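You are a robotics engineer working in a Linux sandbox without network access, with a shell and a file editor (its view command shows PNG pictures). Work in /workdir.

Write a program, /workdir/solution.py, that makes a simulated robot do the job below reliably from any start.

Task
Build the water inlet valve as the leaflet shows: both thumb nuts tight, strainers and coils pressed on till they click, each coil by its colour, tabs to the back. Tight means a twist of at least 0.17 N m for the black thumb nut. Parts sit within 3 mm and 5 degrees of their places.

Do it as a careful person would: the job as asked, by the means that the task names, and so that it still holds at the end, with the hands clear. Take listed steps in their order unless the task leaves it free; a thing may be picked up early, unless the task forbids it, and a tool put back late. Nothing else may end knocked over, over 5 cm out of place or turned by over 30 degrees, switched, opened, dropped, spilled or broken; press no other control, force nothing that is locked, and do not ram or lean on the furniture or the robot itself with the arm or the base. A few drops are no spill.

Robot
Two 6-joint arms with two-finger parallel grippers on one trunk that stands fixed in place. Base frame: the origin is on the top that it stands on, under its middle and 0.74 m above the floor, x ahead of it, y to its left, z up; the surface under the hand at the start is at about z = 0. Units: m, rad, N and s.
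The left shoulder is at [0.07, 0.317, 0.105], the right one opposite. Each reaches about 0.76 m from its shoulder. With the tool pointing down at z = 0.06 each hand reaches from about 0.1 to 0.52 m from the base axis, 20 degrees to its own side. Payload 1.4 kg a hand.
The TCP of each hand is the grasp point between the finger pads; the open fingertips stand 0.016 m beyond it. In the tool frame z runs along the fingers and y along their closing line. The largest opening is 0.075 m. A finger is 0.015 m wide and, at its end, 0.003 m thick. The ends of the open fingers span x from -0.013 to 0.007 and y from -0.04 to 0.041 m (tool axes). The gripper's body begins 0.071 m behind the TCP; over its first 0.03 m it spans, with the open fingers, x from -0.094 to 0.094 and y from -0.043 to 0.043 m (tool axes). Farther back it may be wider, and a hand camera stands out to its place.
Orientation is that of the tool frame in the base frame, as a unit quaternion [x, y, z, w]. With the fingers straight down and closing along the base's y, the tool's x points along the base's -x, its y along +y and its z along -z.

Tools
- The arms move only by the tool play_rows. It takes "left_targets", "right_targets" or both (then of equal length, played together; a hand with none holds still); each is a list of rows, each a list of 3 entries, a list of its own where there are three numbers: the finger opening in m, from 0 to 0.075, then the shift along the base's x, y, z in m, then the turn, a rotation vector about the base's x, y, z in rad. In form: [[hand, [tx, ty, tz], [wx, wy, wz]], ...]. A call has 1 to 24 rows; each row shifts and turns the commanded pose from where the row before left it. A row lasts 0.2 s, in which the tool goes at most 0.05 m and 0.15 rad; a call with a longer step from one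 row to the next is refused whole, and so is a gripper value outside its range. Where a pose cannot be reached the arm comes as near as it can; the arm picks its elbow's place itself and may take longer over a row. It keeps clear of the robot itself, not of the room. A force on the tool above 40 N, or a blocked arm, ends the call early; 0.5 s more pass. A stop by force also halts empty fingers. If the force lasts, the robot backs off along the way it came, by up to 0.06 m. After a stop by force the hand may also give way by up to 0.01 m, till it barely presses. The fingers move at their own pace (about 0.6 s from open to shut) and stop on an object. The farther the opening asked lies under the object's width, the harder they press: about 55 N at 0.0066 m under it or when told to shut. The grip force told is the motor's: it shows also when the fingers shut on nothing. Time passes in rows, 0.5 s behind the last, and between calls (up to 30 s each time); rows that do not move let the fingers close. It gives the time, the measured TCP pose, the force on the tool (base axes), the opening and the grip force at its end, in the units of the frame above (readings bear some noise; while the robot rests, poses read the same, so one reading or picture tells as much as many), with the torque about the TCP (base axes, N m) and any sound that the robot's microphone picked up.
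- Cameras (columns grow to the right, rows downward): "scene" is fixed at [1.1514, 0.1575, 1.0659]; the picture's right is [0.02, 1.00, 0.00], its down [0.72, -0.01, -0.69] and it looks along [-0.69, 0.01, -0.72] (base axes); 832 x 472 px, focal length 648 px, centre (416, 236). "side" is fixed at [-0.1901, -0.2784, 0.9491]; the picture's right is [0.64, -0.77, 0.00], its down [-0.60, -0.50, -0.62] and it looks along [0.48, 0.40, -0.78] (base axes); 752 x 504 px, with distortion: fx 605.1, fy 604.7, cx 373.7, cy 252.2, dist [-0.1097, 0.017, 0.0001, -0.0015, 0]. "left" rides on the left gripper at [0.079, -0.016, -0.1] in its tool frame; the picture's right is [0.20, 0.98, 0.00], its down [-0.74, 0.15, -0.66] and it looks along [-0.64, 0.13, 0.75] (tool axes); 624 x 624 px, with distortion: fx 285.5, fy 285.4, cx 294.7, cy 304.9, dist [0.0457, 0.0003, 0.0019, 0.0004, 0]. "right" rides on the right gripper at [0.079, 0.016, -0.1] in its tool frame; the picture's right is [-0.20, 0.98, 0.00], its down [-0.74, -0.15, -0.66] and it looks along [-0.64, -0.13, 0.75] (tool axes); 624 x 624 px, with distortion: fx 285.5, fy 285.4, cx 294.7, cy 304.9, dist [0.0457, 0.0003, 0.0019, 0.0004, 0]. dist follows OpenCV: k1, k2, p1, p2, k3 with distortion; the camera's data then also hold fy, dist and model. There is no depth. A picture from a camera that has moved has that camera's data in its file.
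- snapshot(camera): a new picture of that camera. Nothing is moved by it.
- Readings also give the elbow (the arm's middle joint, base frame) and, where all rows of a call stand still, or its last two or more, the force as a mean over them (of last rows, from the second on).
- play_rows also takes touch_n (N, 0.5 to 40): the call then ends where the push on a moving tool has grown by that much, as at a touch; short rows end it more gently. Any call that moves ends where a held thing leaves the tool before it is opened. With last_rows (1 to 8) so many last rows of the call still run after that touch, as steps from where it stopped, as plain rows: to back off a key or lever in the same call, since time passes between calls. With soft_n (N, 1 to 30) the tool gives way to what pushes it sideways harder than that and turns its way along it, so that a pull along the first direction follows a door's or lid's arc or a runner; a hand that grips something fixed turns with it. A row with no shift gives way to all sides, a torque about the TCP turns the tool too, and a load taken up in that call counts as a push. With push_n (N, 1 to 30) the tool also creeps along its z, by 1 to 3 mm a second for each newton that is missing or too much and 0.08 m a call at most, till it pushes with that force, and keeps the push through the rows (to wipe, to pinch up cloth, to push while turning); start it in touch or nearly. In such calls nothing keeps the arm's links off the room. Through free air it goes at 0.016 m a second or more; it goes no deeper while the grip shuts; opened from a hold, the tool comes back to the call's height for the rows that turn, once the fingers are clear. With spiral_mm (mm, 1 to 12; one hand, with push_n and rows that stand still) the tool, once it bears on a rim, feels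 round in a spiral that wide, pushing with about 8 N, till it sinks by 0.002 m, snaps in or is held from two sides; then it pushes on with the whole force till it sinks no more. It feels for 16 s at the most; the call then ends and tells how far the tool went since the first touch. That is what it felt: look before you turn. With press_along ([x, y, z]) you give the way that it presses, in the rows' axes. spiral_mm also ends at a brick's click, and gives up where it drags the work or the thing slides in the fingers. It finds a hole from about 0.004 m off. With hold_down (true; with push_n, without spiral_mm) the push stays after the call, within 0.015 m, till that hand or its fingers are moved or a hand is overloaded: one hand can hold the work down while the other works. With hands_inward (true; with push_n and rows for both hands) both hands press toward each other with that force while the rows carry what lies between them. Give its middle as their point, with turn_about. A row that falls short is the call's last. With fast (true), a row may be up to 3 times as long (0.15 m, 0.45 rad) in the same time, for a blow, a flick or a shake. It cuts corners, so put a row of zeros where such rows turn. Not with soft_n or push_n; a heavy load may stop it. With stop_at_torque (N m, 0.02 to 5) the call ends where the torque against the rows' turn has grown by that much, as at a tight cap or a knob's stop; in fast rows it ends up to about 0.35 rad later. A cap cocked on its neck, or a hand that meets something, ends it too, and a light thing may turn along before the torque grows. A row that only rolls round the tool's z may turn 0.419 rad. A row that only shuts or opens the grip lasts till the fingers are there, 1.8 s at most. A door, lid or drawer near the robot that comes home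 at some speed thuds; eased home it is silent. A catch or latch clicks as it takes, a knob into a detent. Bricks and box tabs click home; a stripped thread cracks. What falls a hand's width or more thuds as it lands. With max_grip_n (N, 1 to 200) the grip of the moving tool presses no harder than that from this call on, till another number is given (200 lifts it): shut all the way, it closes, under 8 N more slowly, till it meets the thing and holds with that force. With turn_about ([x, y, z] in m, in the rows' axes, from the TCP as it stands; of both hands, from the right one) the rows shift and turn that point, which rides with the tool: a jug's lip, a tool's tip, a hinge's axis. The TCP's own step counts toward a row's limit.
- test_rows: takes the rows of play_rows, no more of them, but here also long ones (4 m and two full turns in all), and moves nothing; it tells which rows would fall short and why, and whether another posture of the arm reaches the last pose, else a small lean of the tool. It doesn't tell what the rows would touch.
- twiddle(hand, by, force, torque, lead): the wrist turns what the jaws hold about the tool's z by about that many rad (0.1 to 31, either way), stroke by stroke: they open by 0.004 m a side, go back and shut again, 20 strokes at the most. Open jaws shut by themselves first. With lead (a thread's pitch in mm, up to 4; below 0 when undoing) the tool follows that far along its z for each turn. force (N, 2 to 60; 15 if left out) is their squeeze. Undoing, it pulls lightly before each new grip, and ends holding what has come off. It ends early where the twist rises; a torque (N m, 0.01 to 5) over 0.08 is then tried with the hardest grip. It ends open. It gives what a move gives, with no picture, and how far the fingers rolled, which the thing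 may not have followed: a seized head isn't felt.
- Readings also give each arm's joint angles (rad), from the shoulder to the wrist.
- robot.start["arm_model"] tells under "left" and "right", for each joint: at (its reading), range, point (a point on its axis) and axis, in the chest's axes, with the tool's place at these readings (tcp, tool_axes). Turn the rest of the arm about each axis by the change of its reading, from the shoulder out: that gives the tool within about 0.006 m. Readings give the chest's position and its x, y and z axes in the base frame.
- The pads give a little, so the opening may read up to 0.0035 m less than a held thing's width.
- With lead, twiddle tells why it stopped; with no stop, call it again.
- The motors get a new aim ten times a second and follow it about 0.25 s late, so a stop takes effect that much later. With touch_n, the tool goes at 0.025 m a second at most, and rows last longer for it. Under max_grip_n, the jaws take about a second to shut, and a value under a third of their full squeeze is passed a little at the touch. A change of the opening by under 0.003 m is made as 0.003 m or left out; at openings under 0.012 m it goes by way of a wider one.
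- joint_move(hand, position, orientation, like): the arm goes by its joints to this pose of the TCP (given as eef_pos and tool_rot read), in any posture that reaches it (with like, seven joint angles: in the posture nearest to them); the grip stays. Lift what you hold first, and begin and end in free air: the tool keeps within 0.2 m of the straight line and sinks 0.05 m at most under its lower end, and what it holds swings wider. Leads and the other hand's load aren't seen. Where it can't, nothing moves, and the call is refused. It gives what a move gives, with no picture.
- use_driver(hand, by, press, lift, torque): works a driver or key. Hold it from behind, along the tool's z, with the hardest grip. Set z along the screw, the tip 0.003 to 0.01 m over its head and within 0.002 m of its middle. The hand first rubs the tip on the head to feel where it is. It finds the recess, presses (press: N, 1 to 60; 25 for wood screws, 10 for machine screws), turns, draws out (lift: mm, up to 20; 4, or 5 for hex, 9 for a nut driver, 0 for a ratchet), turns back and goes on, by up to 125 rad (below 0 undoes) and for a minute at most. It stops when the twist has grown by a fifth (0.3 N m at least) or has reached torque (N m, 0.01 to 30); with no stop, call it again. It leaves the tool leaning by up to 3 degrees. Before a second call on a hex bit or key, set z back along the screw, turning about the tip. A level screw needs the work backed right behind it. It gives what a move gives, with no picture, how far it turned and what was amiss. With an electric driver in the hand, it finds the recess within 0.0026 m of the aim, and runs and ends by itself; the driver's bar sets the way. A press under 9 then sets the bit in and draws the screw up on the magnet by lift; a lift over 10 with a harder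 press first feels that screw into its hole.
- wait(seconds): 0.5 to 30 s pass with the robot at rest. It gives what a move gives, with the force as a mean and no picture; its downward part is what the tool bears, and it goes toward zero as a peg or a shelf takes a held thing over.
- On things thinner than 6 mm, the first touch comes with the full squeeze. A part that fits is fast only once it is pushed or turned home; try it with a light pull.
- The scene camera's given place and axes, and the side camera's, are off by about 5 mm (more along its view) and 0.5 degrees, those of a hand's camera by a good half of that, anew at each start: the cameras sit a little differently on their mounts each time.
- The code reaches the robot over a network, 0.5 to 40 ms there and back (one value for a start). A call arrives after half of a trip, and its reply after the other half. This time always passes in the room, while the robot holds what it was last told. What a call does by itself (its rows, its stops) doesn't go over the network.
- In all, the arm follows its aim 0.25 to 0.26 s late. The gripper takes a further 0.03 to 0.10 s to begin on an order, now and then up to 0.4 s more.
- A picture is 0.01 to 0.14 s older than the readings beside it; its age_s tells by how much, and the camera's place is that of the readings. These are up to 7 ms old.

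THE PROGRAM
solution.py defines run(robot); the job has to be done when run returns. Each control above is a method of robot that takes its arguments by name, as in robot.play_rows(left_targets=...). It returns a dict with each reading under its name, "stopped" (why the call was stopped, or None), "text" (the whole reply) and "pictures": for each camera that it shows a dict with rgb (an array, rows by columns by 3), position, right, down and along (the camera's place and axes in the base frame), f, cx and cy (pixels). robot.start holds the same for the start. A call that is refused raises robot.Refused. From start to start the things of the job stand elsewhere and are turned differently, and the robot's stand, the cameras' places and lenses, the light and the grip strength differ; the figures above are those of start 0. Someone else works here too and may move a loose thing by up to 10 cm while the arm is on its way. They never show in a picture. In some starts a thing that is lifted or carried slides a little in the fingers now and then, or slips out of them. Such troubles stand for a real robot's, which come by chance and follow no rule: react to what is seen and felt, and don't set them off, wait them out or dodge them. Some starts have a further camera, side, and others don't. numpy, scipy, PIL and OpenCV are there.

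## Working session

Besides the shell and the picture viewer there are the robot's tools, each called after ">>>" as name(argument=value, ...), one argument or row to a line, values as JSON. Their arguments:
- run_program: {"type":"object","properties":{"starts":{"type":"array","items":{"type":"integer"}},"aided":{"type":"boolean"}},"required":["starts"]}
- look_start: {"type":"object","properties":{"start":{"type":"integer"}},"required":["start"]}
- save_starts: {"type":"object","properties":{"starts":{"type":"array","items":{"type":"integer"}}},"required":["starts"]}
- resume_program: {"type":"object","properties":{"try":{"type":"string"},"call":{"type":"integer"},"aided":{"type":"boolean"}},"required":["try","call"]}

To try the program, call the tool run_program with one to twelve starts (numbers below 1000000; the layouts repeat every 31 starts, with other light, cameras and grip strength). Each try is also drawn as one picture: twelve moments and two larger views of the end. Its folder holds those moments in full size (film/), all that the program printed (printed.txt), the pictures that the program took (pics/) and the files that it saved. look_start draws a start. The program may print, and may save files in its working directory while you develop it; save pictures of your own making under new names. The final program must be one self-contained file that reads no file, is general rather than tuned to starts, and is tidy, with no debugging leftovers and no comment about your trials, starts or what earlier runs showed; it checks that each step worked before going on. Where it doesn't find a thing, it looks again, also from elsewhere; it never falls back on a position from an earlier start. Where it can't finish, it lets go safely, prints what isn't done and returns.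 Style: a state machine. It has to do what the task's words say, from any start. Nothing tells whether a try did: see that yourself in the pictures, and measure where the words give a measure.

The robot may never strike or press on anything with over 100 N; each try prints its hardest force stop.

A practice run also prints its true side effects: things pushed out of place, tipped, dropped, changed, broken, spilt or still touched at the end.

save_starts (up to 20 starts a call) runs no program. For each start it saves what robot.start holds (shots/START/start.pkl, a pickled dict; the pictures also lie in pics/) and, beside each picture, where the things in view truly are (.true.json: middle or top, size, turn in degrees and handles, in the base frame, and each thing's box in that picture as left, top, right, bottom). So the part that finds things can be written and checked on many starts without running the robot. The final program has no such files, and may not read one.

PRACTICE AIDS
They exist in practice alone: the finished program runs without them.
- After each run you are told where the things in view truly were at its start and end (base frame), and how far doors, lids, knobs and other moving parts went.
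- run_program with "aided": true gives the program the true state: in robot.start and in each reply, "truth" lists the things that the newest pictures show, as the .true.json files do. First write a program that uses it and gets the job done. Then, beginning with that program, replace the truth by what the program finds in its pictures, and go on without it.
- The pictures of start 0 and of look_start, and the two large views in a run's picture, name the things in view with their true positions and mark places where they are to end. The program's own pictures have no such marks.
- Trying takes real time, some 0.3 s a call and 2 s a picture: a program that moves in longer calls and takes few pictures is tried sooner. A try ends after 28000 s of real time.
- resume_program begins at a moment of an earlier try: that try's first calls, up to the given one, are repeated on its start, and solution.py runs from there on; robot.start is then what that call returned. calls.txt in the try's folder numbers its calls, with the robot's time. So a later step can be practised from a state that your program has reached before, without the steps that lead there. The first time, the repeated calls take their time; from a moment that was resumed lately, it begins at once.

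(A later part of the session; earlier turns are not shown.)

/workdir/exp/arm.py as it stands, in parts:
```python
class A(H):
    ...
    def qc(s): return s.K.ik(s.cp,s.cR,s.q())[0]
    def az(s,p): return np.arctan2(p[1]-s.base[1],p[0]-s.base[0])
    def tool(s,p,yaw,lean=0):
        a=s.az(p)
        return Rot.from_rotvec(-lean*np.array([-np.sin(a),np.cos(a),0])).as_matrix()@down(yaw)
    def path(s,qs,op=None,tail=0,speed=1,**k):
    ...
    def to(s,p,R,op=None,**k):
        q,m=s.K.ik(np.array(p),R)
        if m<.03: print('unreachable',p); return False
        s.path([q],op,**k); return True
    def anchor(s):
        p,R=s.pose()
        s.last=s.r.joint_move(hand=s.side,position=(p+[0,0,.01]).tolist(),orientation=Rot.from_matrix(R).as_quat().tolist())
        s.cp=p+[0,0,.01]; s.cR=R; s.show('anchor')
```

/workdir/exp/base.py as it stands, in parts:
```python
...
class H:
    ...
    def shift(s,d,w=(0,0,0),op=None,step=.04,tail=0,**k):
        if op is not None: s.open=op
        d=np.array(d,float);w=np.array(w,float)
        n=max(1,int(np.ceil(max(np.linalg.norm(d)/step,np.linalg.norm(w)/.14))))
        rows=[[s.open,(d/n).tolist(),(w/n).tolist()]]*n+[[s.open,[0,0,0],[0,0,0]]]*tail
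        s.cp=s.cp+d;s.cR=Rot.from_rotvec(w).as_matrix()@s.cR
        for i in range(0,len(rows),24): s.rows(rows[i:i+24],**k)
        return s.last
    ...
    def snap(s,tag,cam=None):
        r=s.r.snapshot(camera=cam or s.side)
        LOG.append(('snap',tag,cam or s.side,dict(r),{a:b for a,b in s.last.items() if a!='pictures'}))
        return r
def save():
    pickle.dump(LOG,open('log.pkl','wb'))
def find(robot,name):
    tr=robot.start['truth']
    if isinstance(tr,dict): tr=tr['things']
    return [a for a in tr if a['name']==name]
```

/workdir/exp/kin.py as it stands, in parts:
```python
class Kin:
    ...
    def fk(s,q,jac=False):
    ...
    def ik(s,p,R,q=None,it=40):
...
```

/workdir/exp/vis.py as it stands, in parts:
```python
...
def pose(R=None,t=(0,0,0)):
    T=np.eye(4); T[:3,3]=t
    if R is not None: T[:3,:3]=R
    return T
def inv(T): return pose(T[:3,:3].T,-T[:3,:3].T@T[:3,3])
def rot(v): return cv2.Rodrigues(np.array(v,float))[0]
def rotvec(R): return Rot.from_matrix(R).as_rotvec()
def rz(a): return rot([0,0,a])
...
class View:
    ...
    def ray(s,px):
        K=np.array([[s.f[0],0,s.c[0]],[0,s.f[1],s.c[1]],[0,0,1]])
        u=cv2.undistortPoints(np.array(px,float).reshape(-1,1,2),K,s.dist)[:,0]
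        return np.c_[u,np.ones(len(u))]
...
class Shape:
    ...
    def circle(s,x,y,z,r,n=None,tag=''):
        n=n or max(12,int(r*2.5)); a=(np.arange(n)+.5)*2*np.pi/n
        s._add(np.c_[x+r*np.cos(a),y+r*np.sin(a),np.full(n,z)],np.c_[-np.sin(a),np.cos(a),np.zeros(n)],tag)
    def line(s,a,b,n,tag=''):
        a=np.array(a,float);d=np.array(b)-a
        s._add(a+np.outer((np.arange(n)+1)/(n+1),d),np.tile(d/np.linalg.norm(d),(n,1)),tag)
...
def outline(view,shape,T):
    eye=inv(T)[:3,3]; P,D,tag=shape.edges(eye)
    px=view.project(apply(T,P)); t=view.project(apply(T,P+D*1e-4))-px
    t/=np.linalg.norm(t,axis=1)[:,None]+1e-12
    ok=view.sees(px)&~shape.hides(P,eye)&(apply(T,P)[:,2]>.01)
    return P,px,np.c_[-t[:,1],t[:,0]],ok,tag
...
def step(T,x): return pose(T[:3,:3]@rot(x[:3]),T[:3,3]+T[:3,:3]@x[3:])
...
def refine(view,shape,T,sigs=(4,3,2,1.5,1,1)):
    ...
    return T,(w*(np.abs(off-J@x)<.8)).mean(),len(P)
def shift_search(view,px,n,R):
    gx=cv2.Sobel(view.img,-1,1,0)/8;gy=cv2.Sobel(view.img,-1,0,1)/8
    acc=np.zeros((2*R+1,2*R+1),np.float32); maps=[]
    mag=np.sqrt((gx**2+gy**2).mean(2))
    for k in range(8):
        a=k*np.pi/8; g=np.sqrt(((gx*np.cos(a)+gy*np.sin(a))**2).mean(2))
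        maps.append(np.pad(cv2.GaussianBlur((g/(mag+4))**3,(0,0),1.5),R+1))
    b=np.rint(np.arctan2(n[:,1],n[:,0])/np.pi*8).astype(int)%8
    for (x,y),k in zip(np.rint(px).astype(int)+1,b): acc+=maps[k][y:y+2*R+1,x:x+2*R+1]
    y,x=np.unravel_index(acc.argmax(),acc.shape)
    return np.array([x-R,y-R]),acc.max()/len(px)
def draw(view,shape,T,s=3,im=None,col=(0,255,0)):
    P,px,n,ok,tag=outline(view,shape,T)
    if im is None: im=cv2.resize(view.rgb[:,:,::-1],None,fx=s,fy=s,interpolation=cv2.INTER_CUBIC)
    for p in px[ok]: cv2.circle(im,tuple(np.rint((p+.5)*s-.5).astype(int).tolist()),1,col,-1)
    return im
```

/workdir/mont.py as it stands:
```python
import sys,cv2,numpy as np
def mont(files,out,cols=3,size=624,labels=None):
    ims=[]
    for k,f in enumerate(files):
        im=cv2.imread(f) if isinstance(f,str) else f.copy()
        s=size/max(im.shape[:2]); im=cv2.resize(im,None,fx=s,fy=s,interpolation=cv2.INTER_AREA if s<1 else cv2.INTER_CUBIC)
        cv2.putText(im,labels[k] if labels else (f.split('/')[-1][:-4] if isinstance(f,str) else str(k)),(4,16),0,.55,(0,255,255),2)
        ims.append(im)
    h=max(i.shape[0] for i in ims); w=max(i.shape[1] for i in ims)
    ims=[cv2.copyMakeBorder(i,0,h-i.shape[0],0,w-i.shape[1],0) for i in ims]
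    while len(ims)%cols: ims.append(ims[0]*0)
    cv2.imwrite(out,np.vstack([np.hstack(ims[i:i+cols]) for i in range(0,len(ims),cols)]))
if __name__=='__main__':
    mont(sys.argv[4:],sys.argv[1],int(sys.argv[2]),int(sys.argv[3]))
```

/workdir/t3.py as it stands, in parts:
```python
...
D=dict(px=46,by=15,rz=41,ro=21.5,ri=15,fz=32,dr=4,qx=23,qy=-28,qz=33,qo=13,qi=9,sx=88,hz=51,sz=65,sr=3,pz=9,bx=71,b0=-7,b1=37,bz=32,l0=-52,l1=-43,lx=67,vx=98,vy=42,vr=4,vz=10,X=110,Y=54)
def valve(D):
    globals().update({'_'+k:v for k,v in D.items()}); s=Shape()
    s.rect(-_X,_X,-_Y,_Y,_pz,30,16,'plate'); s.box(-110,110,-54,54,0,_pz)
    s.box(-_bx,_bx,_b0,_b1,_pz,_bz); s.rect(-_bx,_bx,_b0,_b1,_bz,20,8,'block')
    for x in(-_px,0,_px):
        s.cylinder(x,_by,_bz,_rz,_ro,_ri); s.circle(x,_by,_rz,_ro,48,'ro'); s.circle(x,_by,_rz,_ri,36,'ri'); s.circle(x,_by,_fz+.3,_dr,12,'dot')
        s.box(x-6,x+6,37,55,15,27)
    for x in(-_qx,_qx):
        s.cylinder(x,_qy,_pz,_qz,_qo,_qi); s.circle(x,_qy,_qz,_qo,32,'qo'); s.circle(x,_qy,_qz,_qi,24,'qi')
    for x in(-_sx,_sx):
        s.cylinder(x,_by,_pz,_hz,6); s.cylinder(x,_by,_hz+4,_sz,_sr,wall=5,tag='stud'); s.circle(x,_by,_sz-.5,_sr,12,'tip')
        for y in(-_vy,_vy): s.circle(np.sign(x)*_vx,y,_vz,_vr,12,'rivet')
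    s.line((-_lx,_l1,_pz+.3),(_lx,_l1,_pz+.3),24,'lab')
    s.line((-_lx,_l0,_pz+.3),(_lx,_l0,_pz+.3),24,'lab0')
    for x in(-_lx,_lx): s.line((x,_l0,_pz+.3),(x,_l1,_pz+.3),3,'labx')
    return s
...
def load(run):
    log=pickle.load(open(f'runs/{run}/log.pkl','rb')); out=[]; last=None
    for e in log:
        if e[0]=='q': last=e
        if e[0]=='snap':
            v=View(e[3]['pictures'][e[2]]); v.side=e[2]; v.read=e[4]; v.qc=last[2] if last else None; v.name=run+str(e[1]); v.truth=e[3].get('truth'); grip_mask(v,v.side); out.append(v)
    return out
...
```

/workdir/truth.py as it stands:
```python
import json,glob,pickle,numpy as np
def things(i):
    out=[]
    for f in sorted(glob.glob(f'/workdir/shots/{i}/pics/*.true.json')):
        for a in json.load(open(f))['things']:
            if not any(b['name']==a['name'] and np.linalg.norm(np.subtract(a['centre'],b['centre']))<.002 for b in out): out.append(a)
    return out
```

```bash
cd /workdir; cat > t5.py <<'E'
src=open('t3.py').read().split("if __name__")[0]; exec(src)
from truth import things
D.update({'px': 46.0, 'by': 15.0, 'rz': 41.0, 'ro': 21.6, 'ri': 14.84, 'fz': 30.72, 'dr': 3.71, 'qx': 23.02, 'qy': -28.18, 'qz': 33.22, 'qo': 13.27, 'qi': 8.94, 'sx': 87.6, 'hz': 51.0, 'sz': 64.19, 'sr': 1.87, 'pz': 8.8, 'bx': 71.82, 'b0': -7.96, 'b1': 37.75, 'bz': 29.95, 'l0': -53.02, 'l1': -42.91, 'lx': 66.18, 'vx': 97.82, 'vy': 42.03, 'vr': 2.66, 'vz': 9.46, 'X': 109.25, 'Y': 53.69})
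S=valve(D)
P0={(a[1],a[2]):a for a in pickle.load(open('poses.pkl','rb'))}
out=[]
for st in(1,2,4,9):
    a=[a for a in things(st) if a['name']=='valve body'][0]
    W=pose(rz(np.radians(a['yaw'])),a['centre'][:2]+[-.0008])
    for v in load(f'004_start{st}'):
        a=P0[(v.name,v.side)]
        if a[4]<.55: continue
        T,fit,N=refine(v,S,a[3],(2,1.5,1,1))
        r=v.read; s=v.side
        Tt=pose(Rot.from_quat(r[s+'_tool_rot']).as_matrix(),r[s+'_eef_pos'])
        out.append(dict(st=st,side=s,W=W,T=T,cam=v.T,tool=Tt,q=np.array(r[s+'_joint angles'])[Kin.IDX],qc=v.qc,F=np.r_[r[s+'_wrist_force'],r[s+'_ft_torque']]))
pickle.dump(out,open('cal.pkl','wb'))
for o in out:
    if o['st']==4:
        true=o['W']@inv(o['T'])@inv(o['cam'])@o['tool']
        print(o['side'],np.round(o['q'],2),'dp',np.round((true[:3,3]-o['tool'][:3,3])*1e3,1),'dR',np.round(np.degrees(rotvec(true[:3,:3]@o['tool'][:3,:3].T)),1))
E
python3 t5.py
cat > t6.py <<'E'
for f in('base','kin','vis'): exec(open(f'exp/{f}.py').read())
from scipy.optimize import least_squares
out=pickle.load(open('cal.pkl','rb'))
for st in(1,2,4,9):
  start=pickle.load(open(f'shots/{st}/start.pkl','rb'))
  for side in('left','right'):
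    O=[o for o in out if o['st']==st and o['side']==side]; K=Kin(start,side)
    if len(O)<15: continue
    M=inv(O[0]['tool'])@O[0]['cam']
    # joint-space error with mount and valve pose as unknowns
    def dq(x):
        E=[]
        for o in O:
            true=step(o['W'],np.r_[0,0,x[6],x[7],x[8],x[9]])@inv(o['T'])@inv(step(M,x[:6]))
            p,R,J=K.fk(o['q'],True); t=o['cam']@inv(M)
            E.append(K.ik(true[:3,3],true[:3,:3],o['q'])[0]-K.ik(t[:3,3],t[:3,:3],o['q'])[0])
        return np.array(E)
    E=dq(np.zeros(10))
    print(st,side,'mean',np.degrees(E.mean(0)),'sd',np.degrees(E.std(0)))
    if st==4:
        for o,e in zip(O,E): print(np.round(o['q'],2),np.round(np.degrees(e),2),np.round(np.degrees(o['qc']-o['q']),1))
E
python3 t6.py
```

```text
left [ 0.89 -0.38  2.08  1.31  1.59 -1.39] dp [-3.9  6.7 -5.1] dR [0.3 2.3 0.4]
left [ 0.47 -0.34  1.92  1.3   1.62 -1.27] dp [-5.2 -2.3 -7.4] dR [-0.4  2.4 -3.5]
left [ 0.37  0.14  1.65  1.41  1.58 -1.18] dp [-2.2 -1.4 -1. ] dR [-1.4  0.6 -2.1]
left [ 0.48 -0.37  1.95  1.43  1.58 -1.15] dp [ 0.1  0.3 -4.9] dR [-0.6  2.7 -1.4]
left [ 0.76 -0.34  2.18  1.25  1.58 -1.06] dp [-4.5  8.1  0.4] dR [ 0.4  2.4 -1.2]
left [ 0.48 -0.62  2.    1.32  1.71 -1.02] dp [ -2.3  -5.1 -13. ] dR [-0.3  3.1 -3.6]
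left [ 0.84 -0.41  2.05  1.3   1.63 -0.91] dp [-2.4  8.1 -2.1] dR [ 0.5  1.3 -1.4]
left [ 0.67 -0.33  2.08  1.23  1.61 -0.64] dp [-3.9  1.  -2. ] dR [ 0.6  2.  -3.7]
left [ 0.87 -0.61  2.25  1.1   1.64 -0.61] dp [-3.9  5.9 -6. ] dR [ 1.3  2.6 -1.4]
left [ 0.53 -0.58  2.3   0.96  1.65 -0.58] dp [-5.6 -1.4 -5.8] dR [ 0.4  2.3 -3.3]
left [ 0.84 -0.5   2.05  1.19  1.63 -0.48] dp [ 3.3  3.8 -6.5] dR [ 0.3  0.5 -1.5]
left [ 0.8  -0.51  2.16  1.13  1.63 -0.4 ] dp [-4.8  3.9 -3. ] dR [ 1.4  2.  -2.8]
left [ 0.74 -0.68  2.17  1.14  1.63 -0.38] dp [ 0.5 -4.2 -9.2] dR [ 1.3  2.3 -3. ]
left [ 0.26 -0.34  1.73  1.42  1.62 -0.29] dp [ 1.4 -1.7 -3.7] dR [-0.9  1.2 -2.4]
left [ 0.8  -0.44  1.94  1.43  1.58 -0.08] dp [ 3.5  5.5 -0.5] dR [ 0.6  1.3 -1.5]
left [ 0.25 -0.62  2.33  1.01  1.59  0.  ] dp [-3.2 -2.2 -2.8] dR [-0.3  2.7 -3. ]
left [ 0.23 -0.67  2.16  1.15  1.58  0.03] dp [ 4.2 -1.8 -6.1] dR [-0.5  0.9 -2.6]
left [ 0.36 -0.64  2.2   1.19  1.56  0.11] dp [ 2.3  3.6 -0.1] dR [-0.3  0.7 -1.7]
left [ 0.41 -0.58  1.93  1.32  1.5   0.42] dp [ 2.4  5.1 -6.5] dR [ 1.   0.8 -3.4]
left [ 0.22 -0.28  2.06  1.05  1.52  0.65] dp [-3.4 -0.4  1.5] dR [-0.9  1.9 -3.3]
left [ 0.19 -0.28  2.15  0.97  1.52  0.75] dp [1.5 0.4 0. ] dR [-0.9  1.5 -3.2]
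left [ 0.72 -0.08  1.68  1.4   1.54  0.88] dp [ 3.9  1.9 -1.5] dR [-1.   1.  -1.8]
left [ 0.28 -0.14  2.04  1.16  1.55  0.88] dp [-0.4 -1.   1.8] dR [-1.3  2.4 -2.6]
left [ 0.39 -0.27  2.05  1.24  1.55  0.9 ] dp [ 7.   3.  -2.7] dR [-1.3  1.3 -1.3]
left [ 0.15 -0.58  1.9   1.4   1.44  0.92] dp [ 2.7  3.4 -2.4] dR [-0.7  1.1 -2.1]
left [0.26 0.16 1.74 1.32 1.56 0.99] dp [1.6 3.4 7.8] dR [-2.9  0.5 -0.9]
left [ 0.47 -0.3   1.99  1.16  1.52  1.04] dp [ 3.1  6.7 -4.3] dR [ 0.2  2.4 -1.4]
left [ 0.48 -0.4   2.1   1.32  1.54  1.19] dp [ 7.8  1.9 -1. ] dR [-1.7  0.3 -2.5]
left [ 0.21 -0.01  1.94  1.25  1.56  1.33] dp [-3.7  0.6  1.3] dR [-1.9  1.7 -2.8]
left [ 0.39 -0.19  1.82  1.34  1.55  1.38] dp [ 6.1  6.9 -5.2] dR [-0.7  2.  -1.1]
right [ 1.33  0.47  1.17  1.14  1.59 -1.54] dp [ 3.1 -1.9 -7.9] dR [-0.4  0.7 -3.6]
right [ 1.26  0.38  1.51  0.94  1.6  -1.46] dp [-4.9  3.1 -7.9] dR [-1.3  0.1  0. ]
right [ 1.25 -0.08  1.74  0.98  1.63 -1.42] dp [-4.5 14.1 -7.6] dR [ 0.2 -0.1 -0.9]
right [ 1.28  0.28  1.35  1.01  1.63 -1.4 ] dp [-2.5 -2.  -4.2] dR [-0.1  0.1 -1.4]
right [ 1.33  0.25  1.34  1.07  1.63 -1.37] dp [  4.4   7.  -14.4] dR [-1.1  0.  -1.7]
right [ 1.25  0.68  0.83  1.19  1.61 -0.72] dp [-1.5  2.  -7.4] dR [-0.5 -0.4 -0.3]
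right [ 1.35  0.43  0.92  1.45  1.61 -0.62] dp [ 0.1  6.8 -4.2] dR [ 0.3 -0.3 -1.3]
right [ 1.4   0.31  0.94  1.48  1.6  -0.4 ] dp [ 0.9  7.3 -8.7] dR [-1.1 -0.6 -0. ]
right [ 1.14  0.48  1.21  0.97  1.61 -0.35] dp [-7.8 -2.4  0.3] dR [-0.5  0.1 -0.8]
right [ 1.2   0.34  1.46  0.88  1.6  -0.2 ] dp [  3.3  -1.5 -11.5] dR [-1.7 -0.2 -0.5]
right [1.32 0.42 0.92 1.33 1.58 0.56] dp [ 2.9  7.5 -9. ] dR [-0.2 -1.5  0.1]
right [1.17 0.75 0.77 1.38 1.58 1.3 ] dp [-4.2  0.5 -4.2] dR [-0.4 -0.7  0.5]
1 left mean [-1.2289  1.5367  0.1752  0.2562 -0.6731  0.6094] sd [0.9527 0.3408 0.4249 0.3847 0.486  0.8523]
2 right mean [ 3.712  -0.8726  1.3853 -2.0961  2.6097  0.1625] sd [0.9271 0.4376 0.4325 0.4846 0.5401 0.7837]
4 left mean [-1.5799  0.9495 -0.0498  0.5819 -2.0524 -3.4273] sd [0.9615 0.893  0.8717 0.9471 0.4722 0.8302]
[ 0.89 -0.38  2.08  1.31  1.59 -1.39] [-1.88 -0.12  0.79  1.03 -1.79 -1.31] [ 0.5 -0.7  0.9 -1.2  1.  -2. ]
[ 0.47 -0.34  1.92  1.3   1.62 -1.27] [-0.43  0.09  1.03  0.75 -2.34 -3.42] [-0.1  0.8 -1.1  0.   0.8  1.5]
[ 0.37  0.14  1.65  1.41  1.58 -1.18] [-0.28 -0.63  0.69 -0.01 -1.41 -2.48] [-0.2  1.2 -1.7  1.8 -1.   1.3]
[ 0.48 -0.37  1.95  1.43  1.58 -1.15] [-1.69  1.57 -0.2   0.79 -2.04 -2.84] [ 0.4 -0.5  1.2 -0.4  1.   0.8]
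[ 0.76 -0.34  2.18  1.25  1.58 -1.06] [-2.01 -0.25 -0.04  2.33 -1.43 -3.12] [ 0.8  0.6  0.9 -2.5  0.   1.4]
[ 0.48 -0.62  2.    1.32  1.71 -1.02] [-0.84  0.67  1.76 -0.13 -3.31 -3.36] [-0.8 -0.7 -0.6  1.1  1.1  0.3]
[ 0.84 -0.41  2.05  1.3   1.63 -0.91] [-1.78 -0.84  0.78  1.18 -1.15 -3.05] [ 0.1  0.4  0.9 -0.9 -1.2  0.8]
[ 0.67 -0.33  2.08  1.23  1.61 -0.64] [-0.03  0.52  0.01  1.33 -1.33 -3.6 ] [-0.2  0.6  0.8 -0.9 -0.8  1.8]
[ 0.87 -0.61  2.25  1.1   1.64 -0.61] [-1.84  0.6   0.42  1.54 -2.21 -2.66] [ 0.5 -0.6  1.3 -2.   1.3  0.2]
[ 0.53 -0.58  2.3   0.96  1.65 -0.58] [-0.16  0.54  0.4   1.07 -2.21 -2.79] [-0.5  0.4  1.2 -1.7  0.2  1. ]
[ 0.84 -0.5   2.05  1.19  1.63 -0.48] [-2.14 -0.17  1.49 -0.93 -1.51 -3.29] [ 1.   0.6 -1.   2.5 -0.5  1.5]
[ 0.8  -0.51  2.16  1.13  1.63 -0.4 ] [-0.54  0.54 -0.02  1.77 -1.56 -3.  ] [ 0.1 -0.9  1.2 -2.4 -0.5  1.6]
[ 0.74 -0.68  2.17  1.14  1.63 -0.38] [-0.52  2.27  0.58 -0.42 -2.18 -2.82] [ 0.3 -0.5  1.1  1.5  0.9  1.2]
[ 0.26 -0.34  1.73  1.42  1.62 -0.29] [-0.89  0.7   0.25 -0.12 -2.17 -2.7 ] [-0.7  0.3 -0.9  1.3 -1.2  0.2]
[ 0.8  -0.44  1.94  1.43  1.58 -0.08] [-2.66  0.83 -0.37  0.87 -1.32 -4.01] [ 0.6 -0.9  1.5 -1.3 -0.6  1.6]
[ 0.25 -0.62  2.33  1.01  1.59  0.  ] [-0.42  1.93 -0.69  1.29 -2.22 -2.78] [-1.1 -0.4  0.8 -2.5 -1.1  0.4]
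[ 0.23 -0.67  2.16  1.15  1.58  0.03] [-1.31  1.38  0.74 -1.3  -2.47 -3.09] [-1.1 -0.1 -0.8  2.6 -1.1  0.2]
[ 0.36 -0.64  2.2   1.19  1.56  0.11] [-2.6   0.86 -0.4   0.21 -2.05 -3.76] [ 0.8  0.6  0.9  0.5 -0.6  1.7]
[ 0.41 -0.58  1.93  1.32  1.5   0.42] [-2.44  0.97  0.8  -0.19 -1.99 -5.53] [ 0.1  0.5 -1.4  2.  -1.1  2.4]
[ 0.22 -0.28  2.06  1.05  1.52  0.65] [-0.89  1.45 -1.43  1.97 -2.49 -3.67] [-0.6  1.3  0.4 -2.2  0.7  1.2]
[ 0.19 -0.28  2.15  0.97  1.52  0.75] [-1.26  2.15 -1.57  1.01 -2.43 -3.96] [-0.9 -0.2  0.9 -2.3  0.1  1.6]
[ 0.72 -0.08  1.68  1.4   1.54  0.88] [-1.77  0.68 -0.07 -0.34 -1.89 -3.36] [ 0.2  0.9 -1.3  2.1  1.   0.5]
[ 0.28 -0.14  2.04  1.16  1.55  0.88] [-0.8   2.21 -1.93  1.8  -2.06 -3.26] [-0.5 -1.3  1.2 -2.2  0.1  0.6]
[ 0.39 -0.27  2.05  1.24  1.55  0.9 ] [-2.65  2.12 -0.69 -0.55 -2.11 -3.7 ] [-0.1 -0.5  0.8  1.4  0.1  0.1]
[ 0.15 -0.58  1.9   1.4   1.44  0.92] [-3.19  1.57 -0.13  0.24 -2.86 -4.61] [-0.3 -0.1 -1.1  1.  -1.1  0.5]
[0.26 0.16 1.74 1.32 1.56 0.99] [-2.1  -0.03 -1.33  1.19 -2.64 -3.28] [ 0.2  1.3 -2.  -0.2  1.2  0.7]
[ 0.47 -0.3   1.99  1.16  1.52  1.04] [-2.75  2.26 -0.85  1.12 -1.96 -3.76] [ 0.2 -1.1  1.5 -1.8 -1.   0.6]
[ 0.48 -0.4   2.1   1.32  1.54  1.19] [-3.24  1.49 -0.33 -1.3  -2.35 -5.54] [-0.1 -1.   1.   1.9  0.6  1.2]
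[ 0.21 -0.01  1.94  1.25  1.56  1.33] [-1.15  0.92 -0.67  1.17 -2.09 -4.04] [-0.3  0.6 -1.4 -0.5  0.7  1.3]
[ 0.39 -0.19  1.82  1.34  1.55  1.38] [-3.14  2.18 -0.51  0.08 -2.   -4.02] [-0.  -0.7 -1.5  1.8 -0.9  0.6]
9 right mean [-3.3226  1.4019  1.4949  1.623  -0.3039 -3.9065] sd [1.2164 0.9833 1.0942 0.6247 0.6464 1.1202]
```

```bash
cd /workdir; cat > exp/e3.py <<'E'
def run(robot):
    v=find(robot,'valve body')[0]; c=np.array(v['centre'])
    side='left' if c[1]>.05 else 'right'
    L=A(robot,side); L.anchor(); home=L.qc()
    a=L.az(c); p=np.r_[c[:2]+.04*np.array([np.cos(a),np.sin(a)]),.115]
    q0,m=L.K.ik(p,L.tool(p,a,0.0)); L.path([q0]); L.snap('h')
    per=np.array([36,28,32,24,20,26]); amp=np.radians([3,3,3.5,5,3,4])
    for i in range(1,73):
        ph=(i/per+.25)%1; tri=np.where(ph<.5,4*ph-1,3-4*ph)
        L.path([q0+amp*tri*(1 if i<50 else .6)]); L.snap('h')
    L.path([home]); 
    Hs={side:L}; o='left' if side=='right' else 'right'; Hs[o]=A(robot,o); Hs[o].anchor()
    for name,s in (('diaphragm','left'),('guide tube','left'),('strainer','left'),('clamp plate','right'),('black thumb nut','right'),('red coil','right'),('white coil','right'),('blue coil','right')):
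        L=Hs[s]; t=np.array(find(robot,name)[-1]['centre']); a=L.az(t); u=np.array([np.cos(a),np.sin(a)])
        for dr,z,yaw in((0,.1,0),(0.0,.075,-.7),(.0,.075,.7)):
            p=np.r_[t[:2]+dr*u,z]
            L.to(p,L.tool(p,a+yaw,.12)); L.snap(name)
    for s,L in Hs.items():
        L.shift([0,0,.04])
        for op in(.075,.05,.038,.025,.012,0.):
            L.shift([0,0,0],op=op,tail=2); L.snap('open')
    save()
E
cat exp/base.py exp/kin.py exp/arm.py exp/e3.py > solution.py
```

```text
(no output)
```

>>> run_program(
  starts=[6,15],
  aided=true,
)

```text
start 6: the program ran to its end; ended at 124 s after 223 calls; force stops 0; side effects: none; picture: runs/005_start6/film.png
truly, at the start (base frame, m): valve body middle [0.303, 0.199, 0.033], turned -7.0 degrees; diaphragm middle [0.092, 0.518, 0.007], turned -26.0 degrees; guide tube middle [0.326, 0.53, 0.027], turned -90.0 degrees; diaphragm middle [0.108, 0.436, 0.007], turned 134.0 degrees; guide tube middle [0.326, 0.46, 0.027], turned -90.0 degrees; diaphragm middle [0.256, 0.39, 0.011], turned -90.0 degrees; guide tube middle [0.326, 0.39, 0.027], turned -90.0 degrees; clamp plate middle [0.354, -0.1, 0.018], turned -90.0 degrees; black thumb nut middle [0.421, -0.04, 0.011], turned -90.0 degrees; strainer middle [0.396, 0.475, 0.013], turned -90.0 degrees; black thumb nut middle [0.421, -0.12, 0.011], turned -90.0 degrees; strainer middle [0.396, 0.405, 0.013], turned -90.0 degrees; red coil middle [0.233, -0.113, 0.019], turned -20.0 degrees; white coil middle [0.221, -0.206, 0.019], turned 139.0 degrees; blue coil middle [0.26, -0.028, 0.019], turned -90.0 degrees; seal tray middle [0.334, 0.46, 0.007], turned -90.0 degrees
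truly, at the end (base frame, m): valve body middle [0.303, 0.199, 0.033], turned -7.0 degrees; diaphragm middle [0.092, 0.518, 0.007], turned -26.0 degrees; guide tube middle [0.326, 0.53, 0.027], turned -90.0 degrees; diaphragm middle [0.108, 0.436, 0.007], turned 134.0 degrees; guide tube middle [0.326, 0.46, 0.027], turned -90.0 degrees; diaphragm middle [0.256, 0.39, 0.011], turned -90.0 degrees; guide tube middle [0.276, 0.427, 0.027], turned -89.0 degrees; clamp plate middle [0.354, -0.1, 0.018], turned -90.0 degrees; black thumb nut middle [0.421, -0.04, 0.011], turned -90.0 degrees; strainer middle [0.396, 0.475, 0.013], turned -90.0 degrees; black thumb nut middle [0.421, -0.12, 0.011], turned -90.0 degrees; strainer middle [0.396, 0.405, 0.013], turned -90.0 degrees; red coil middle [0.233, -0.113, 0.019], turned -20.0 degrees; white coil middle [0.221, -0.206, 0.019], turned 139.0 degrees; blue coil middle [0.26, -0.028, 0.019], turned -90.0 degrees; seal tray middle [0.334, 0.46, 0.007], turned -90.0 degrees
anchor left t 0.8 cmd [0.3966 0.2935 0.1248] err mm [-0.1 -0.3 -3.7] deg [0. 0. 0.] F [-4.7, -0.6, -3.8] gap 0.075 None
anchor right t 57.4 cmd [ 0.399  -0.2943  0.1342] err mm [ 1.1  0.4 -2.3] deg [-0.0017 -0.5736  0.1111] F [-6.2, 0.9, -2.8] gap 0.075 None

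start 15: the program ran to its end; ended at 132 s after 223 calls; force stops 0; side effects: none; picture: runs/005_start15/film.png
truly, at the start (base frame, m): valve body middle [0.239, -0.077, 0.033], turned -23.0 degrees; diaphragm middle [0.201, 0.254, 0.011], turned -110.0 degrees; guide tube middle [0.276, 0.28, 0.027], turned -90.0 degrees; diaphragm middle [0.013, 0.169, 0.007], turned -59.0 degrees; guide tube middle [0.276, 0.21, 0.027], turned -90.0 degrees; diaphragm middle [0.206, 0.14, 0.011], turned -90.0 degrees; guide tube middle [0.276, 0.14, 0.027], turned -90.0 degrees; clamp plate middle [0.304, -0.35, 0.018], turned -90.0 degrees; black thumb nut middle [0.371, -0.29, 0.011], turned -90.0 degrees; strainer middle [0.346, 0.225, 0.013], turned -90.0 degrees; black thumb nut middle [0.371, -0.37, 0.011], turned -90.0 degrees; strainer middle [0.346, 0.155, 0.013], turned -90.0 degrees; red coil middle [0.21, -0.35, 0.019], turned -90.0 degrees; white coil middle [0.169, -0.453, 0.02], turned 35.0 degrees; blue coil middle [0.21, -0.278, 0.019], turned -90.0 degrees; coil tray middle [0.284, -0.35, 0.008], turned -90.0 degrees
truly, at the end (base frame, m): valve body middle [0.239, -0.077, 0.033], turned -23.0 degrees; diaphragm middle [0.201, 0.254, 0.011], turned -110.0 degrees; guide tube middle [0.276, 0.28, 0.027], turned -90.0 degrees; diaphragm middle [0.013, 0.169, 0.007], turned -59.0 degrees; guide tube middle [0.276, 0.21, 0.027], turned -90.0 degrees; diaphragm middle [0.206, 0.14, 0.011], turned -90.0 degrees; guide tube middle [0.276, 0.14, 0.027], turned -90.0 degrees; clamp plate middle [0.304, -0.35, 0.018], turned -90.0 degrees; black thumb nut middle [0.371, -0.29, 0.011], turned -90.0 degrees; strainer middle [0.346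, 0.225, 0.013], turned -90.0 degrees; black thumb nut middle [0.371, -0.37, 0.011], turned -90.0 degrees; strainer middle [0.346, 0.155, 0.013], turned -90.0 degrees; red coil middle [0.21, -0.35, 0.019], turned -90.0 degrees; white coil middle [0.169, -0.453, 0.02], turned 35.0 degrees; blue coil middle [0.21, -0.278, 0.019], turned -90.0 degrees; seal tray middle [0.284, 0.21, 0.007], turned -90.0 degrees
anchor right t 0.8 cmd [ 0.3975 -0.2944  0.1345] err mm [-0.2  0.4 -3.4] deg [-0.0002 -0.2292 -0.0009] F [-6.2, -0.4, -3.2] gap 0.075 None
anchor left t 63.9 cmd [0.3973 0.2932 0.127 ] err mm [ 0.5 -0.2 -3. ] deg [ 0.0005 -0.2292  0.0016] F [-6.0, -0.4, -3.1] gap 0.075 None
!! right hand out of reach, approached as far as the arm can: row 6 (row 6: the arm would meet the robot's body; short by 0.0 m and 0.087 rad)
```

```bash
cd /workdir; cat > t7.py <<'E'
src=open('t3.py').read().split("if __name__")[0]; exec(src)
from mont import mont
V=load('005_start6')[73:]
mont([v.rgb[60:340,150:450,::-1].copy() for v in V[:24]],'v/m.png',6,330,[v.name[10:] for v in V[:24]])
mont([v.rgb[200:520,0:600,::-1].copy() for v in V[24:]],'v/a.png',3,600,[v.side+str(v.read[v.side+'_finger_gap']) for v in V[24:]])
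E
python3 t7.py
```

```text
(no output)
```

View /workdir/v/m.png

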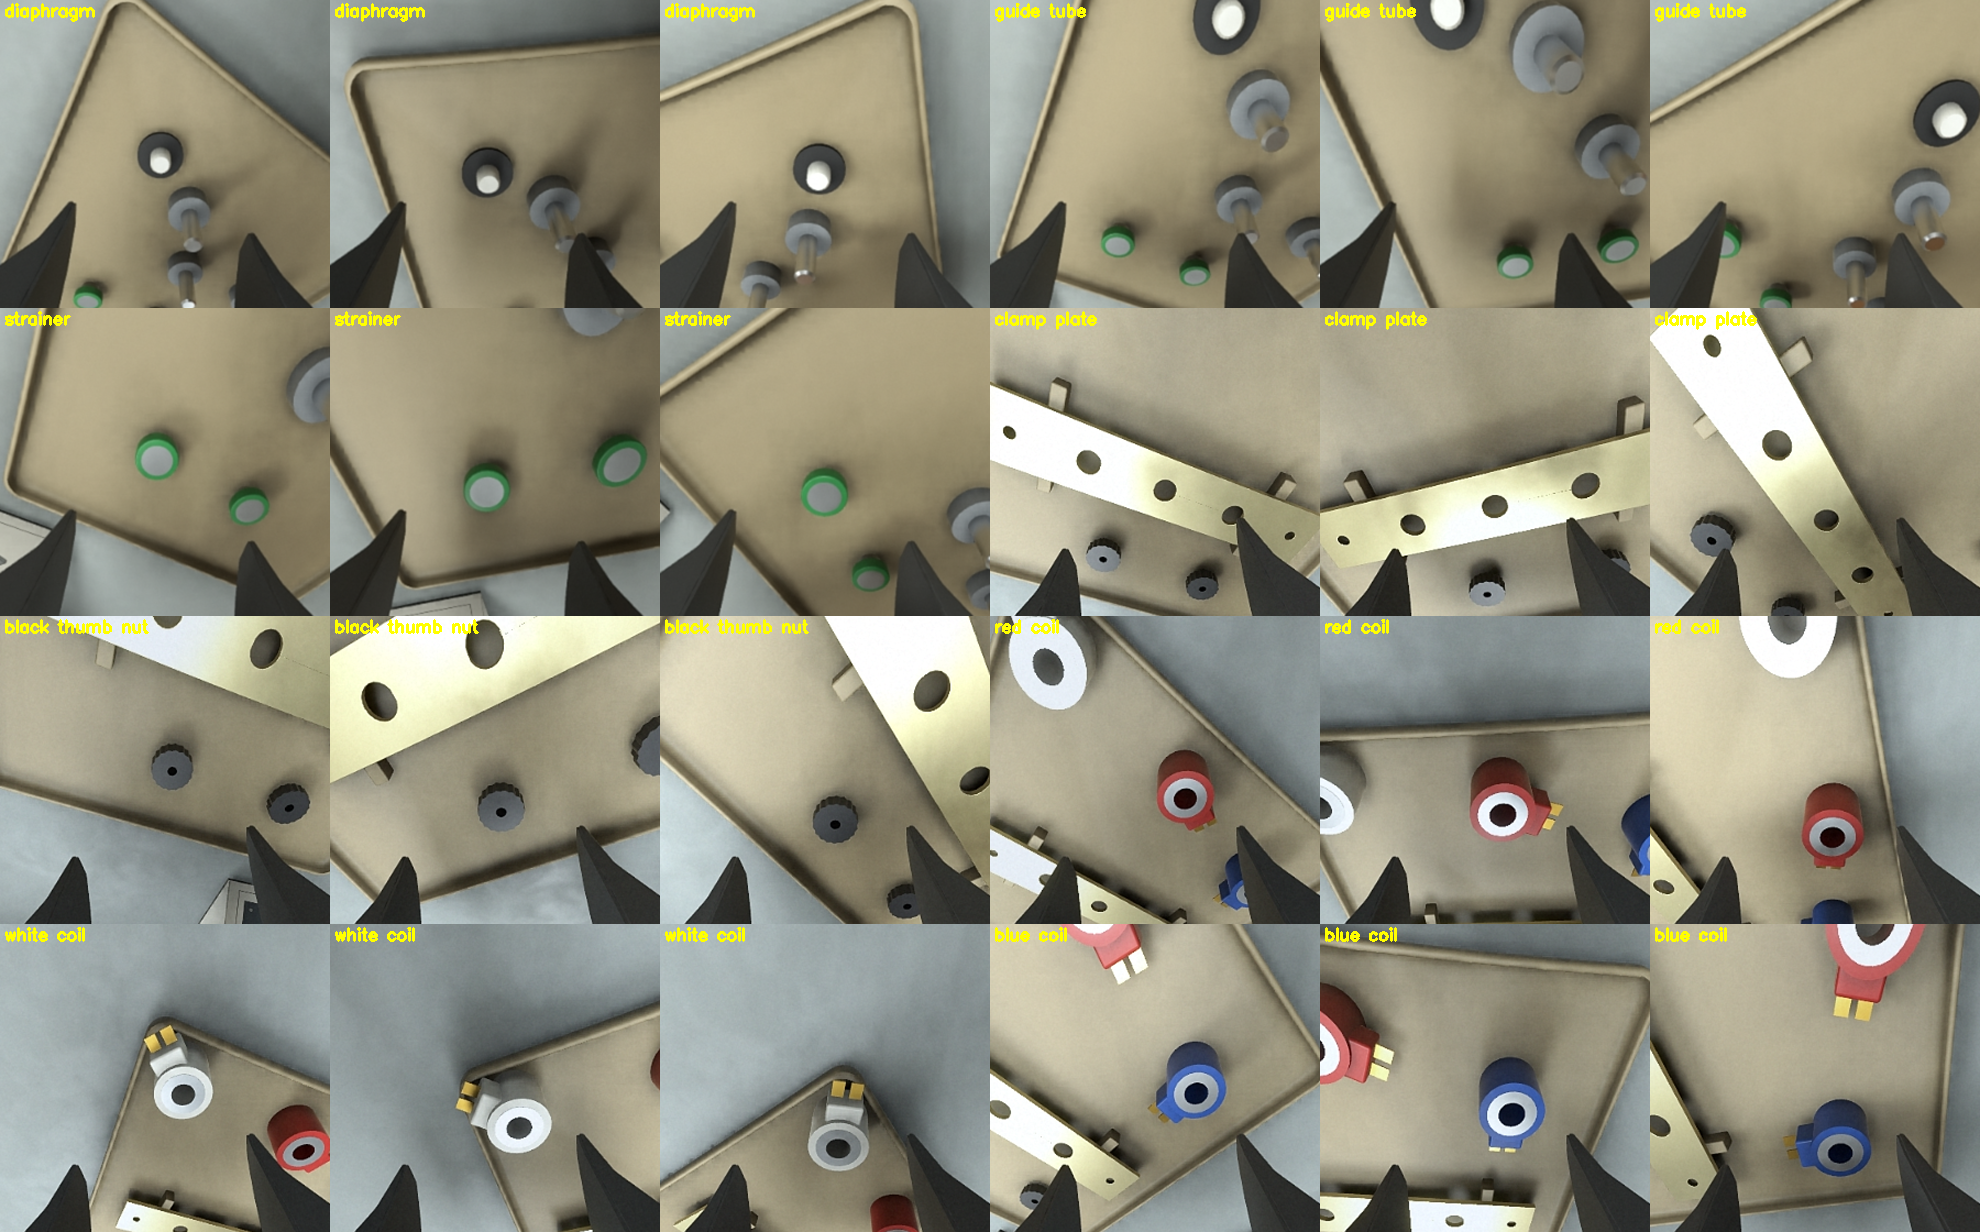

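View /workdir/v/a.png

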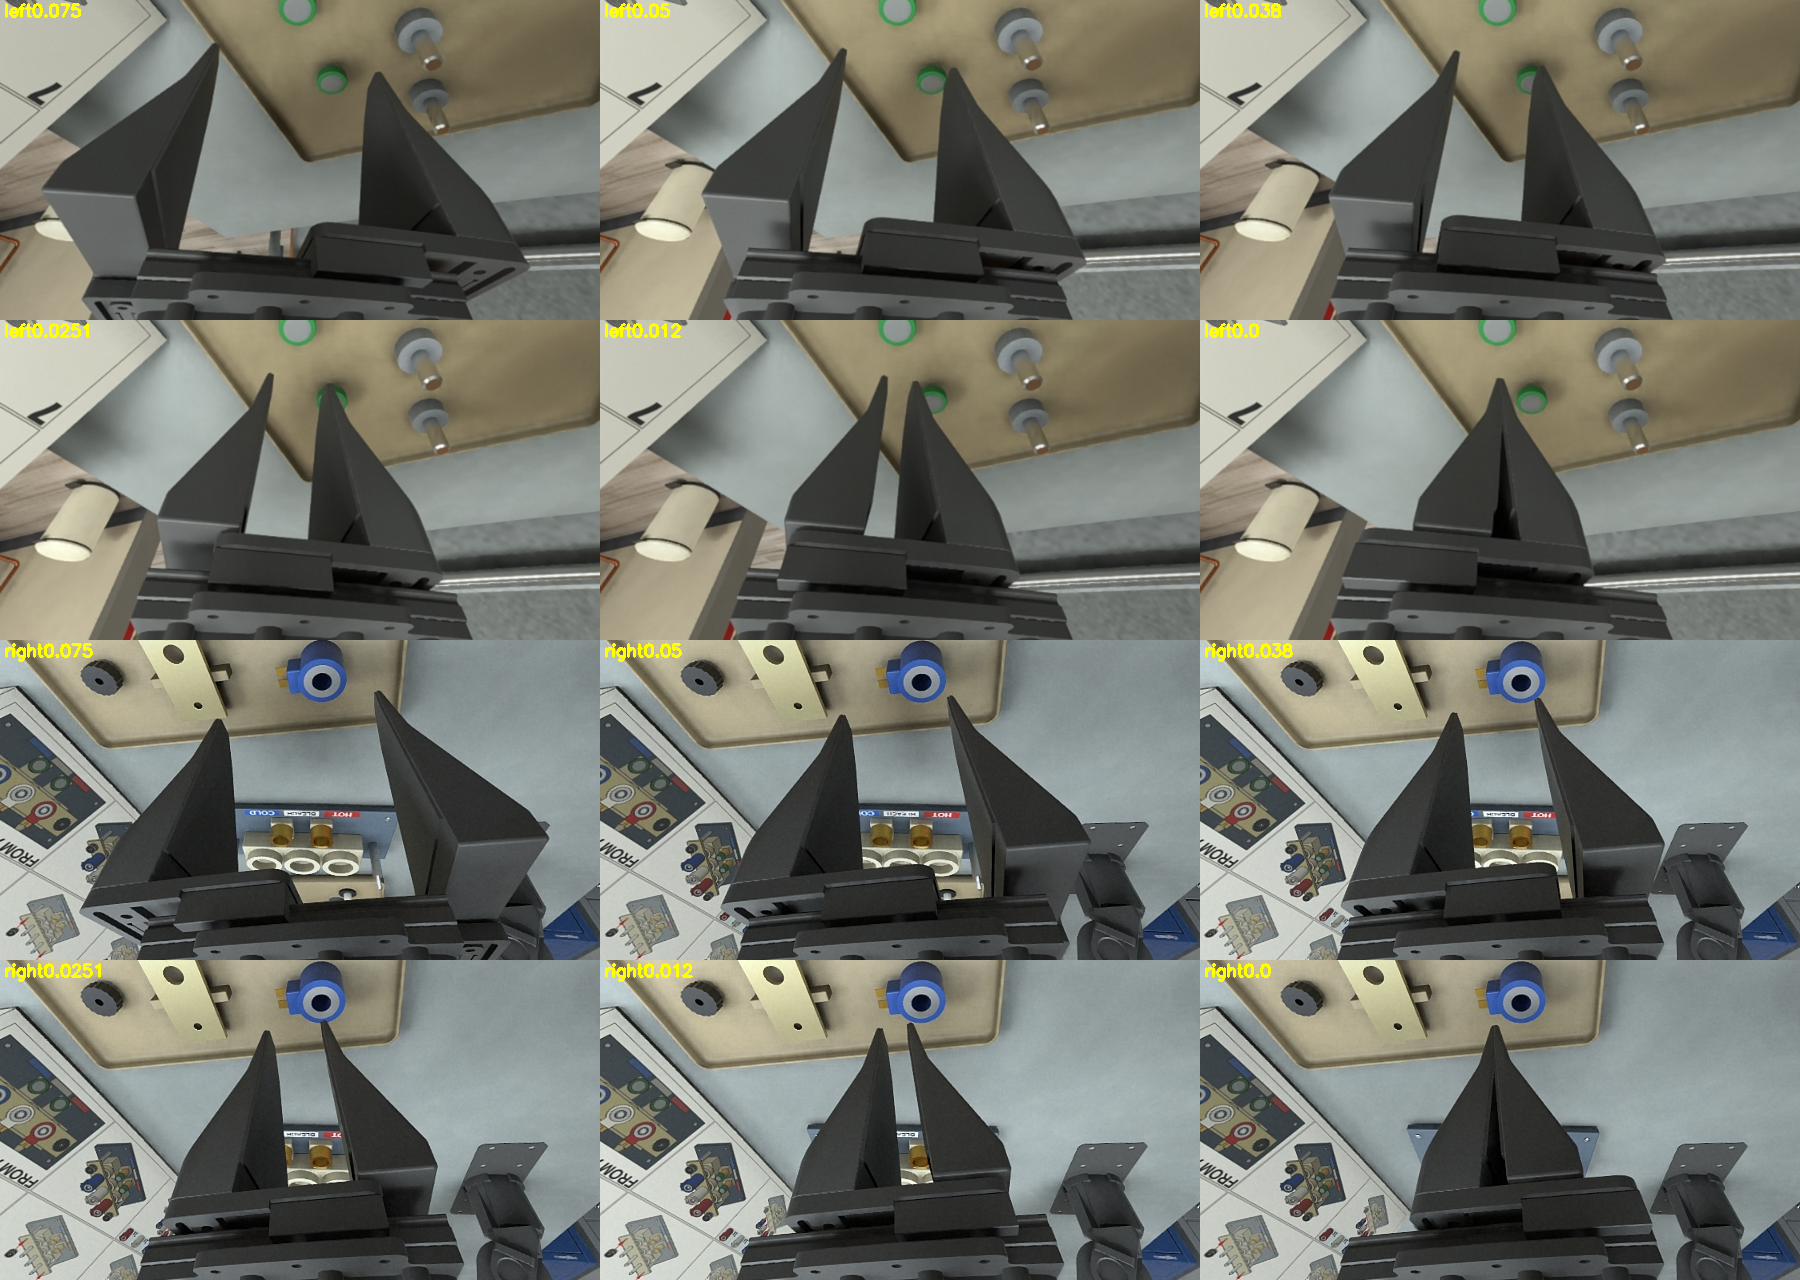

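```bash
cd /workdir; python3 - <<'E'
import re
s=open('exp/vis.py').read()
old=s[s.index('def shift_search'):s.index('def draw')]
new='''def edge_maps(view,pad=64):
    if not hasattr(view,'maps'):
        gx=cv2.Sobel(view.img,-1,1,0)/8;gy=cv2.Sobel(view.img,-1,0,1)/8
        m=np.full((1,3),1/3,np.float32); xx,xy,yy=[cv2.transform(a,m) for a in(gx*gx,gx*gy,gy*gy)]
        den=(np.sqrt(xx+yy)+4)**2; view.maps=[]
        for k in range(8):
            c,s=np.float32(np.cos(k*np.pi/8)),np.float32(np.sin(k*np.pi/8)); g=np.maximum(c*c*xx+2*c*s*xy+s*s*yy,0)/den
            view.maps.append(np.pad(cv2.GaussianBlur(g*np.sqrt(g),(0,0),1.5),pad))
    return view.maps
def shift_search(view,px,n,R):
    maps=edge_maps(view); acc=np.zeros((2*R+1,2*R+1),np.float32)
    b=np.rint(np.arctan2(n[:,1],n[:,0])/np.pi*8).astype(int)%8
    for (x,y),k in zip(np.rint(px).astype(int)+64-R,b): acc+=maps[k][y:y+2*R+1,x:x+2*R+1]
    y,x=np.unravel_index(acc.argmax(),acc.shape)
    return np.array([x-R,y-R]),acc.max()/max(len(px),1)
def track(v,S,T,yaws=(0,),scs=(1,),R=30):
    best=None
    for yaw in yaws:
        for sc in scs:
            T1=step(T,np.r_[0,0,yaw,0,0,0]); T1[:3,3]*=sc
            P,px,n,ok,tag=outline(v,S,T1); d,q=shift_search(v,px[ok],n[ok],R)
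            if best is None or q>best[0]: best=(q,d,T1,px[ok].mean(0))
    q,d,T1,c=best; r=v.ray([c,c+d]); r/=np.linalg.norm(r,axis=1)[:,None]
    return refine(v,S,pose(rot(np.cross(r[0],r[1])))@T1)
'''
open('exp/vis.py','w').write(s.replace(old,new))
s=open('t3.py').read()
s=s.replace("def valve(D):","D.update({'px': 46.0, 'by': 15.0, 'rz': 41.0, 'ro': 21.6, 'ri': 14.84, 'fz': 30.72, 'dr': 3.71, 'qx': 23.02, 'qy': -28.18, 'qz': 33.22, 'qo': 13.27, 'qi': 8.94, 'sx': 87.6, 'hz': 51.0, 'sz': 64.19, 'sr': 1.87, 'pz': 8.8, 'bx': 71.82, 'b0': -7.96, 'b1': 37.75, 'bz': 29.95, 'l0': -53.02, 'l1': -42.91, 'lx': 66.18, 'vx': 97.82, 'vy': 42.03, 'vr': 2.66, 'vz': 9.46, 'X': 109.25, 'Y': 53.69})\ndef valve(D):")
open('t3.py','w').write(s)
E
cat > plot.py <<'E'
import cv2,numpy as np
def panel(series,w=620,h=330,title='',dots=True):
    im=np.full((h,w,3),255,np.uint8)
    X=np.concatenate([s[0] for s in series]);Y=np.concatenate([s[1] for s in series])
    x0,x1,y0,y1=X.min(),X.max()+1e-9,Y.min(),Y.max()+1e-9
    f=lambda x,y:(int(40+(x-x0)/(x1-x0)*(w-50)),int(h-20-(y-y0)/(y1-y0)*(h-40)))
    for k in range(5):
        y=y0+(y1-y0)*k/4; cv2.line(im,f(x0,y),f(x1,y),(225,225,225)); cv2.putText(im,'%.3g'%y,(0,f(x0,y)[1]),0,.38,(0,0,0))
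        x=x0+(x1-x0)*k/4; cv2.putText(im,'%.3g'%x,(f(x,y0)[0]-15,h-4),0,.38,(0,0,0))
    for s,c in zip(series,[(0,0,0),(255,0,0),(0,0,255),(0,160,0),(200,0,200),(0,160,200)]):
        p=np.array([f(x,y) for x,y in zip(s[0],s[1])]); cv2.polylines(im,[p],False,c,1,cv2.LINE_AA)
        if dots:
            for a in p: cv2.circle(im,tuple(a.tolist()),2,c,-1)
    cv2.putText(im,title,(50,14),0,.5,(0,0,0)); return im
def grid(ps,cols,f): cv2.imwrite(f,np.vstack([np.hstack(ps[i:i+cols]) for i in range(0,len(ps),cols)]))
E
cat > t8.py <<'E'
src=open('t3.py').read().split("if __name__")[0]; exec(src)
from truth import things
from plot import *
S=valve(D); ps=[]; HY={}
for st in(6,15):
    a=[a for a in things(st) if a['name']=='valve body'][0]
    W=pose(rz(np.radians(a['yaw'])),a['centre'][:2]+[-.0008])
    V=load(f'005_start{st}')[:73]; start=pickle.load(open(f'shots/{st}/start.pkl','rb')); s=V[0].side; K=Kin(start,s)
    tool=lambda v:pose(Rot.from_quat(v.read[s+'_tool_rot']).as_matrix(),v.read[s+'_eef_pos'])
    M=inv(tool(V[0]))@V[0].T; Q=[]; Wb=W
    for i,v in enumerate(V):
        T,fit,N=track(v,S,inv(v.T)@Wb,(0,) if i else np.arange(-.1,.11,.025),(1,) if i else(.95,1,1.05),40); Wb=v.T@T; del v.maps
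        t=W@inv(T)@inv(M); q=np.array(v.read[s+'_joint angles'])[K.IDX]
        Q.append([v.qc,q,K.ik(t[:3,3],t[:3,:3],q)[0]])
        if fit<.55: print('bad',i,fit)
    Q=np.degrees(Q); HY[st]=Q; Q=Q-Q.mean(0); n=np.arange(len(Q))
    ps+=[panel([(n,Q[:,k,j]) for k in range(3)],title=f'{st} J{j+1} cmd black read blue true red') for j in range(6)]
grid(ps,3,'v/a.png'); pickle.dump(HY,open('hy.pkl','wb'))
E
time python3 t8.py
```

```text
real	0m9.094s
user	0m7.980s
sys	0m1.207s
```

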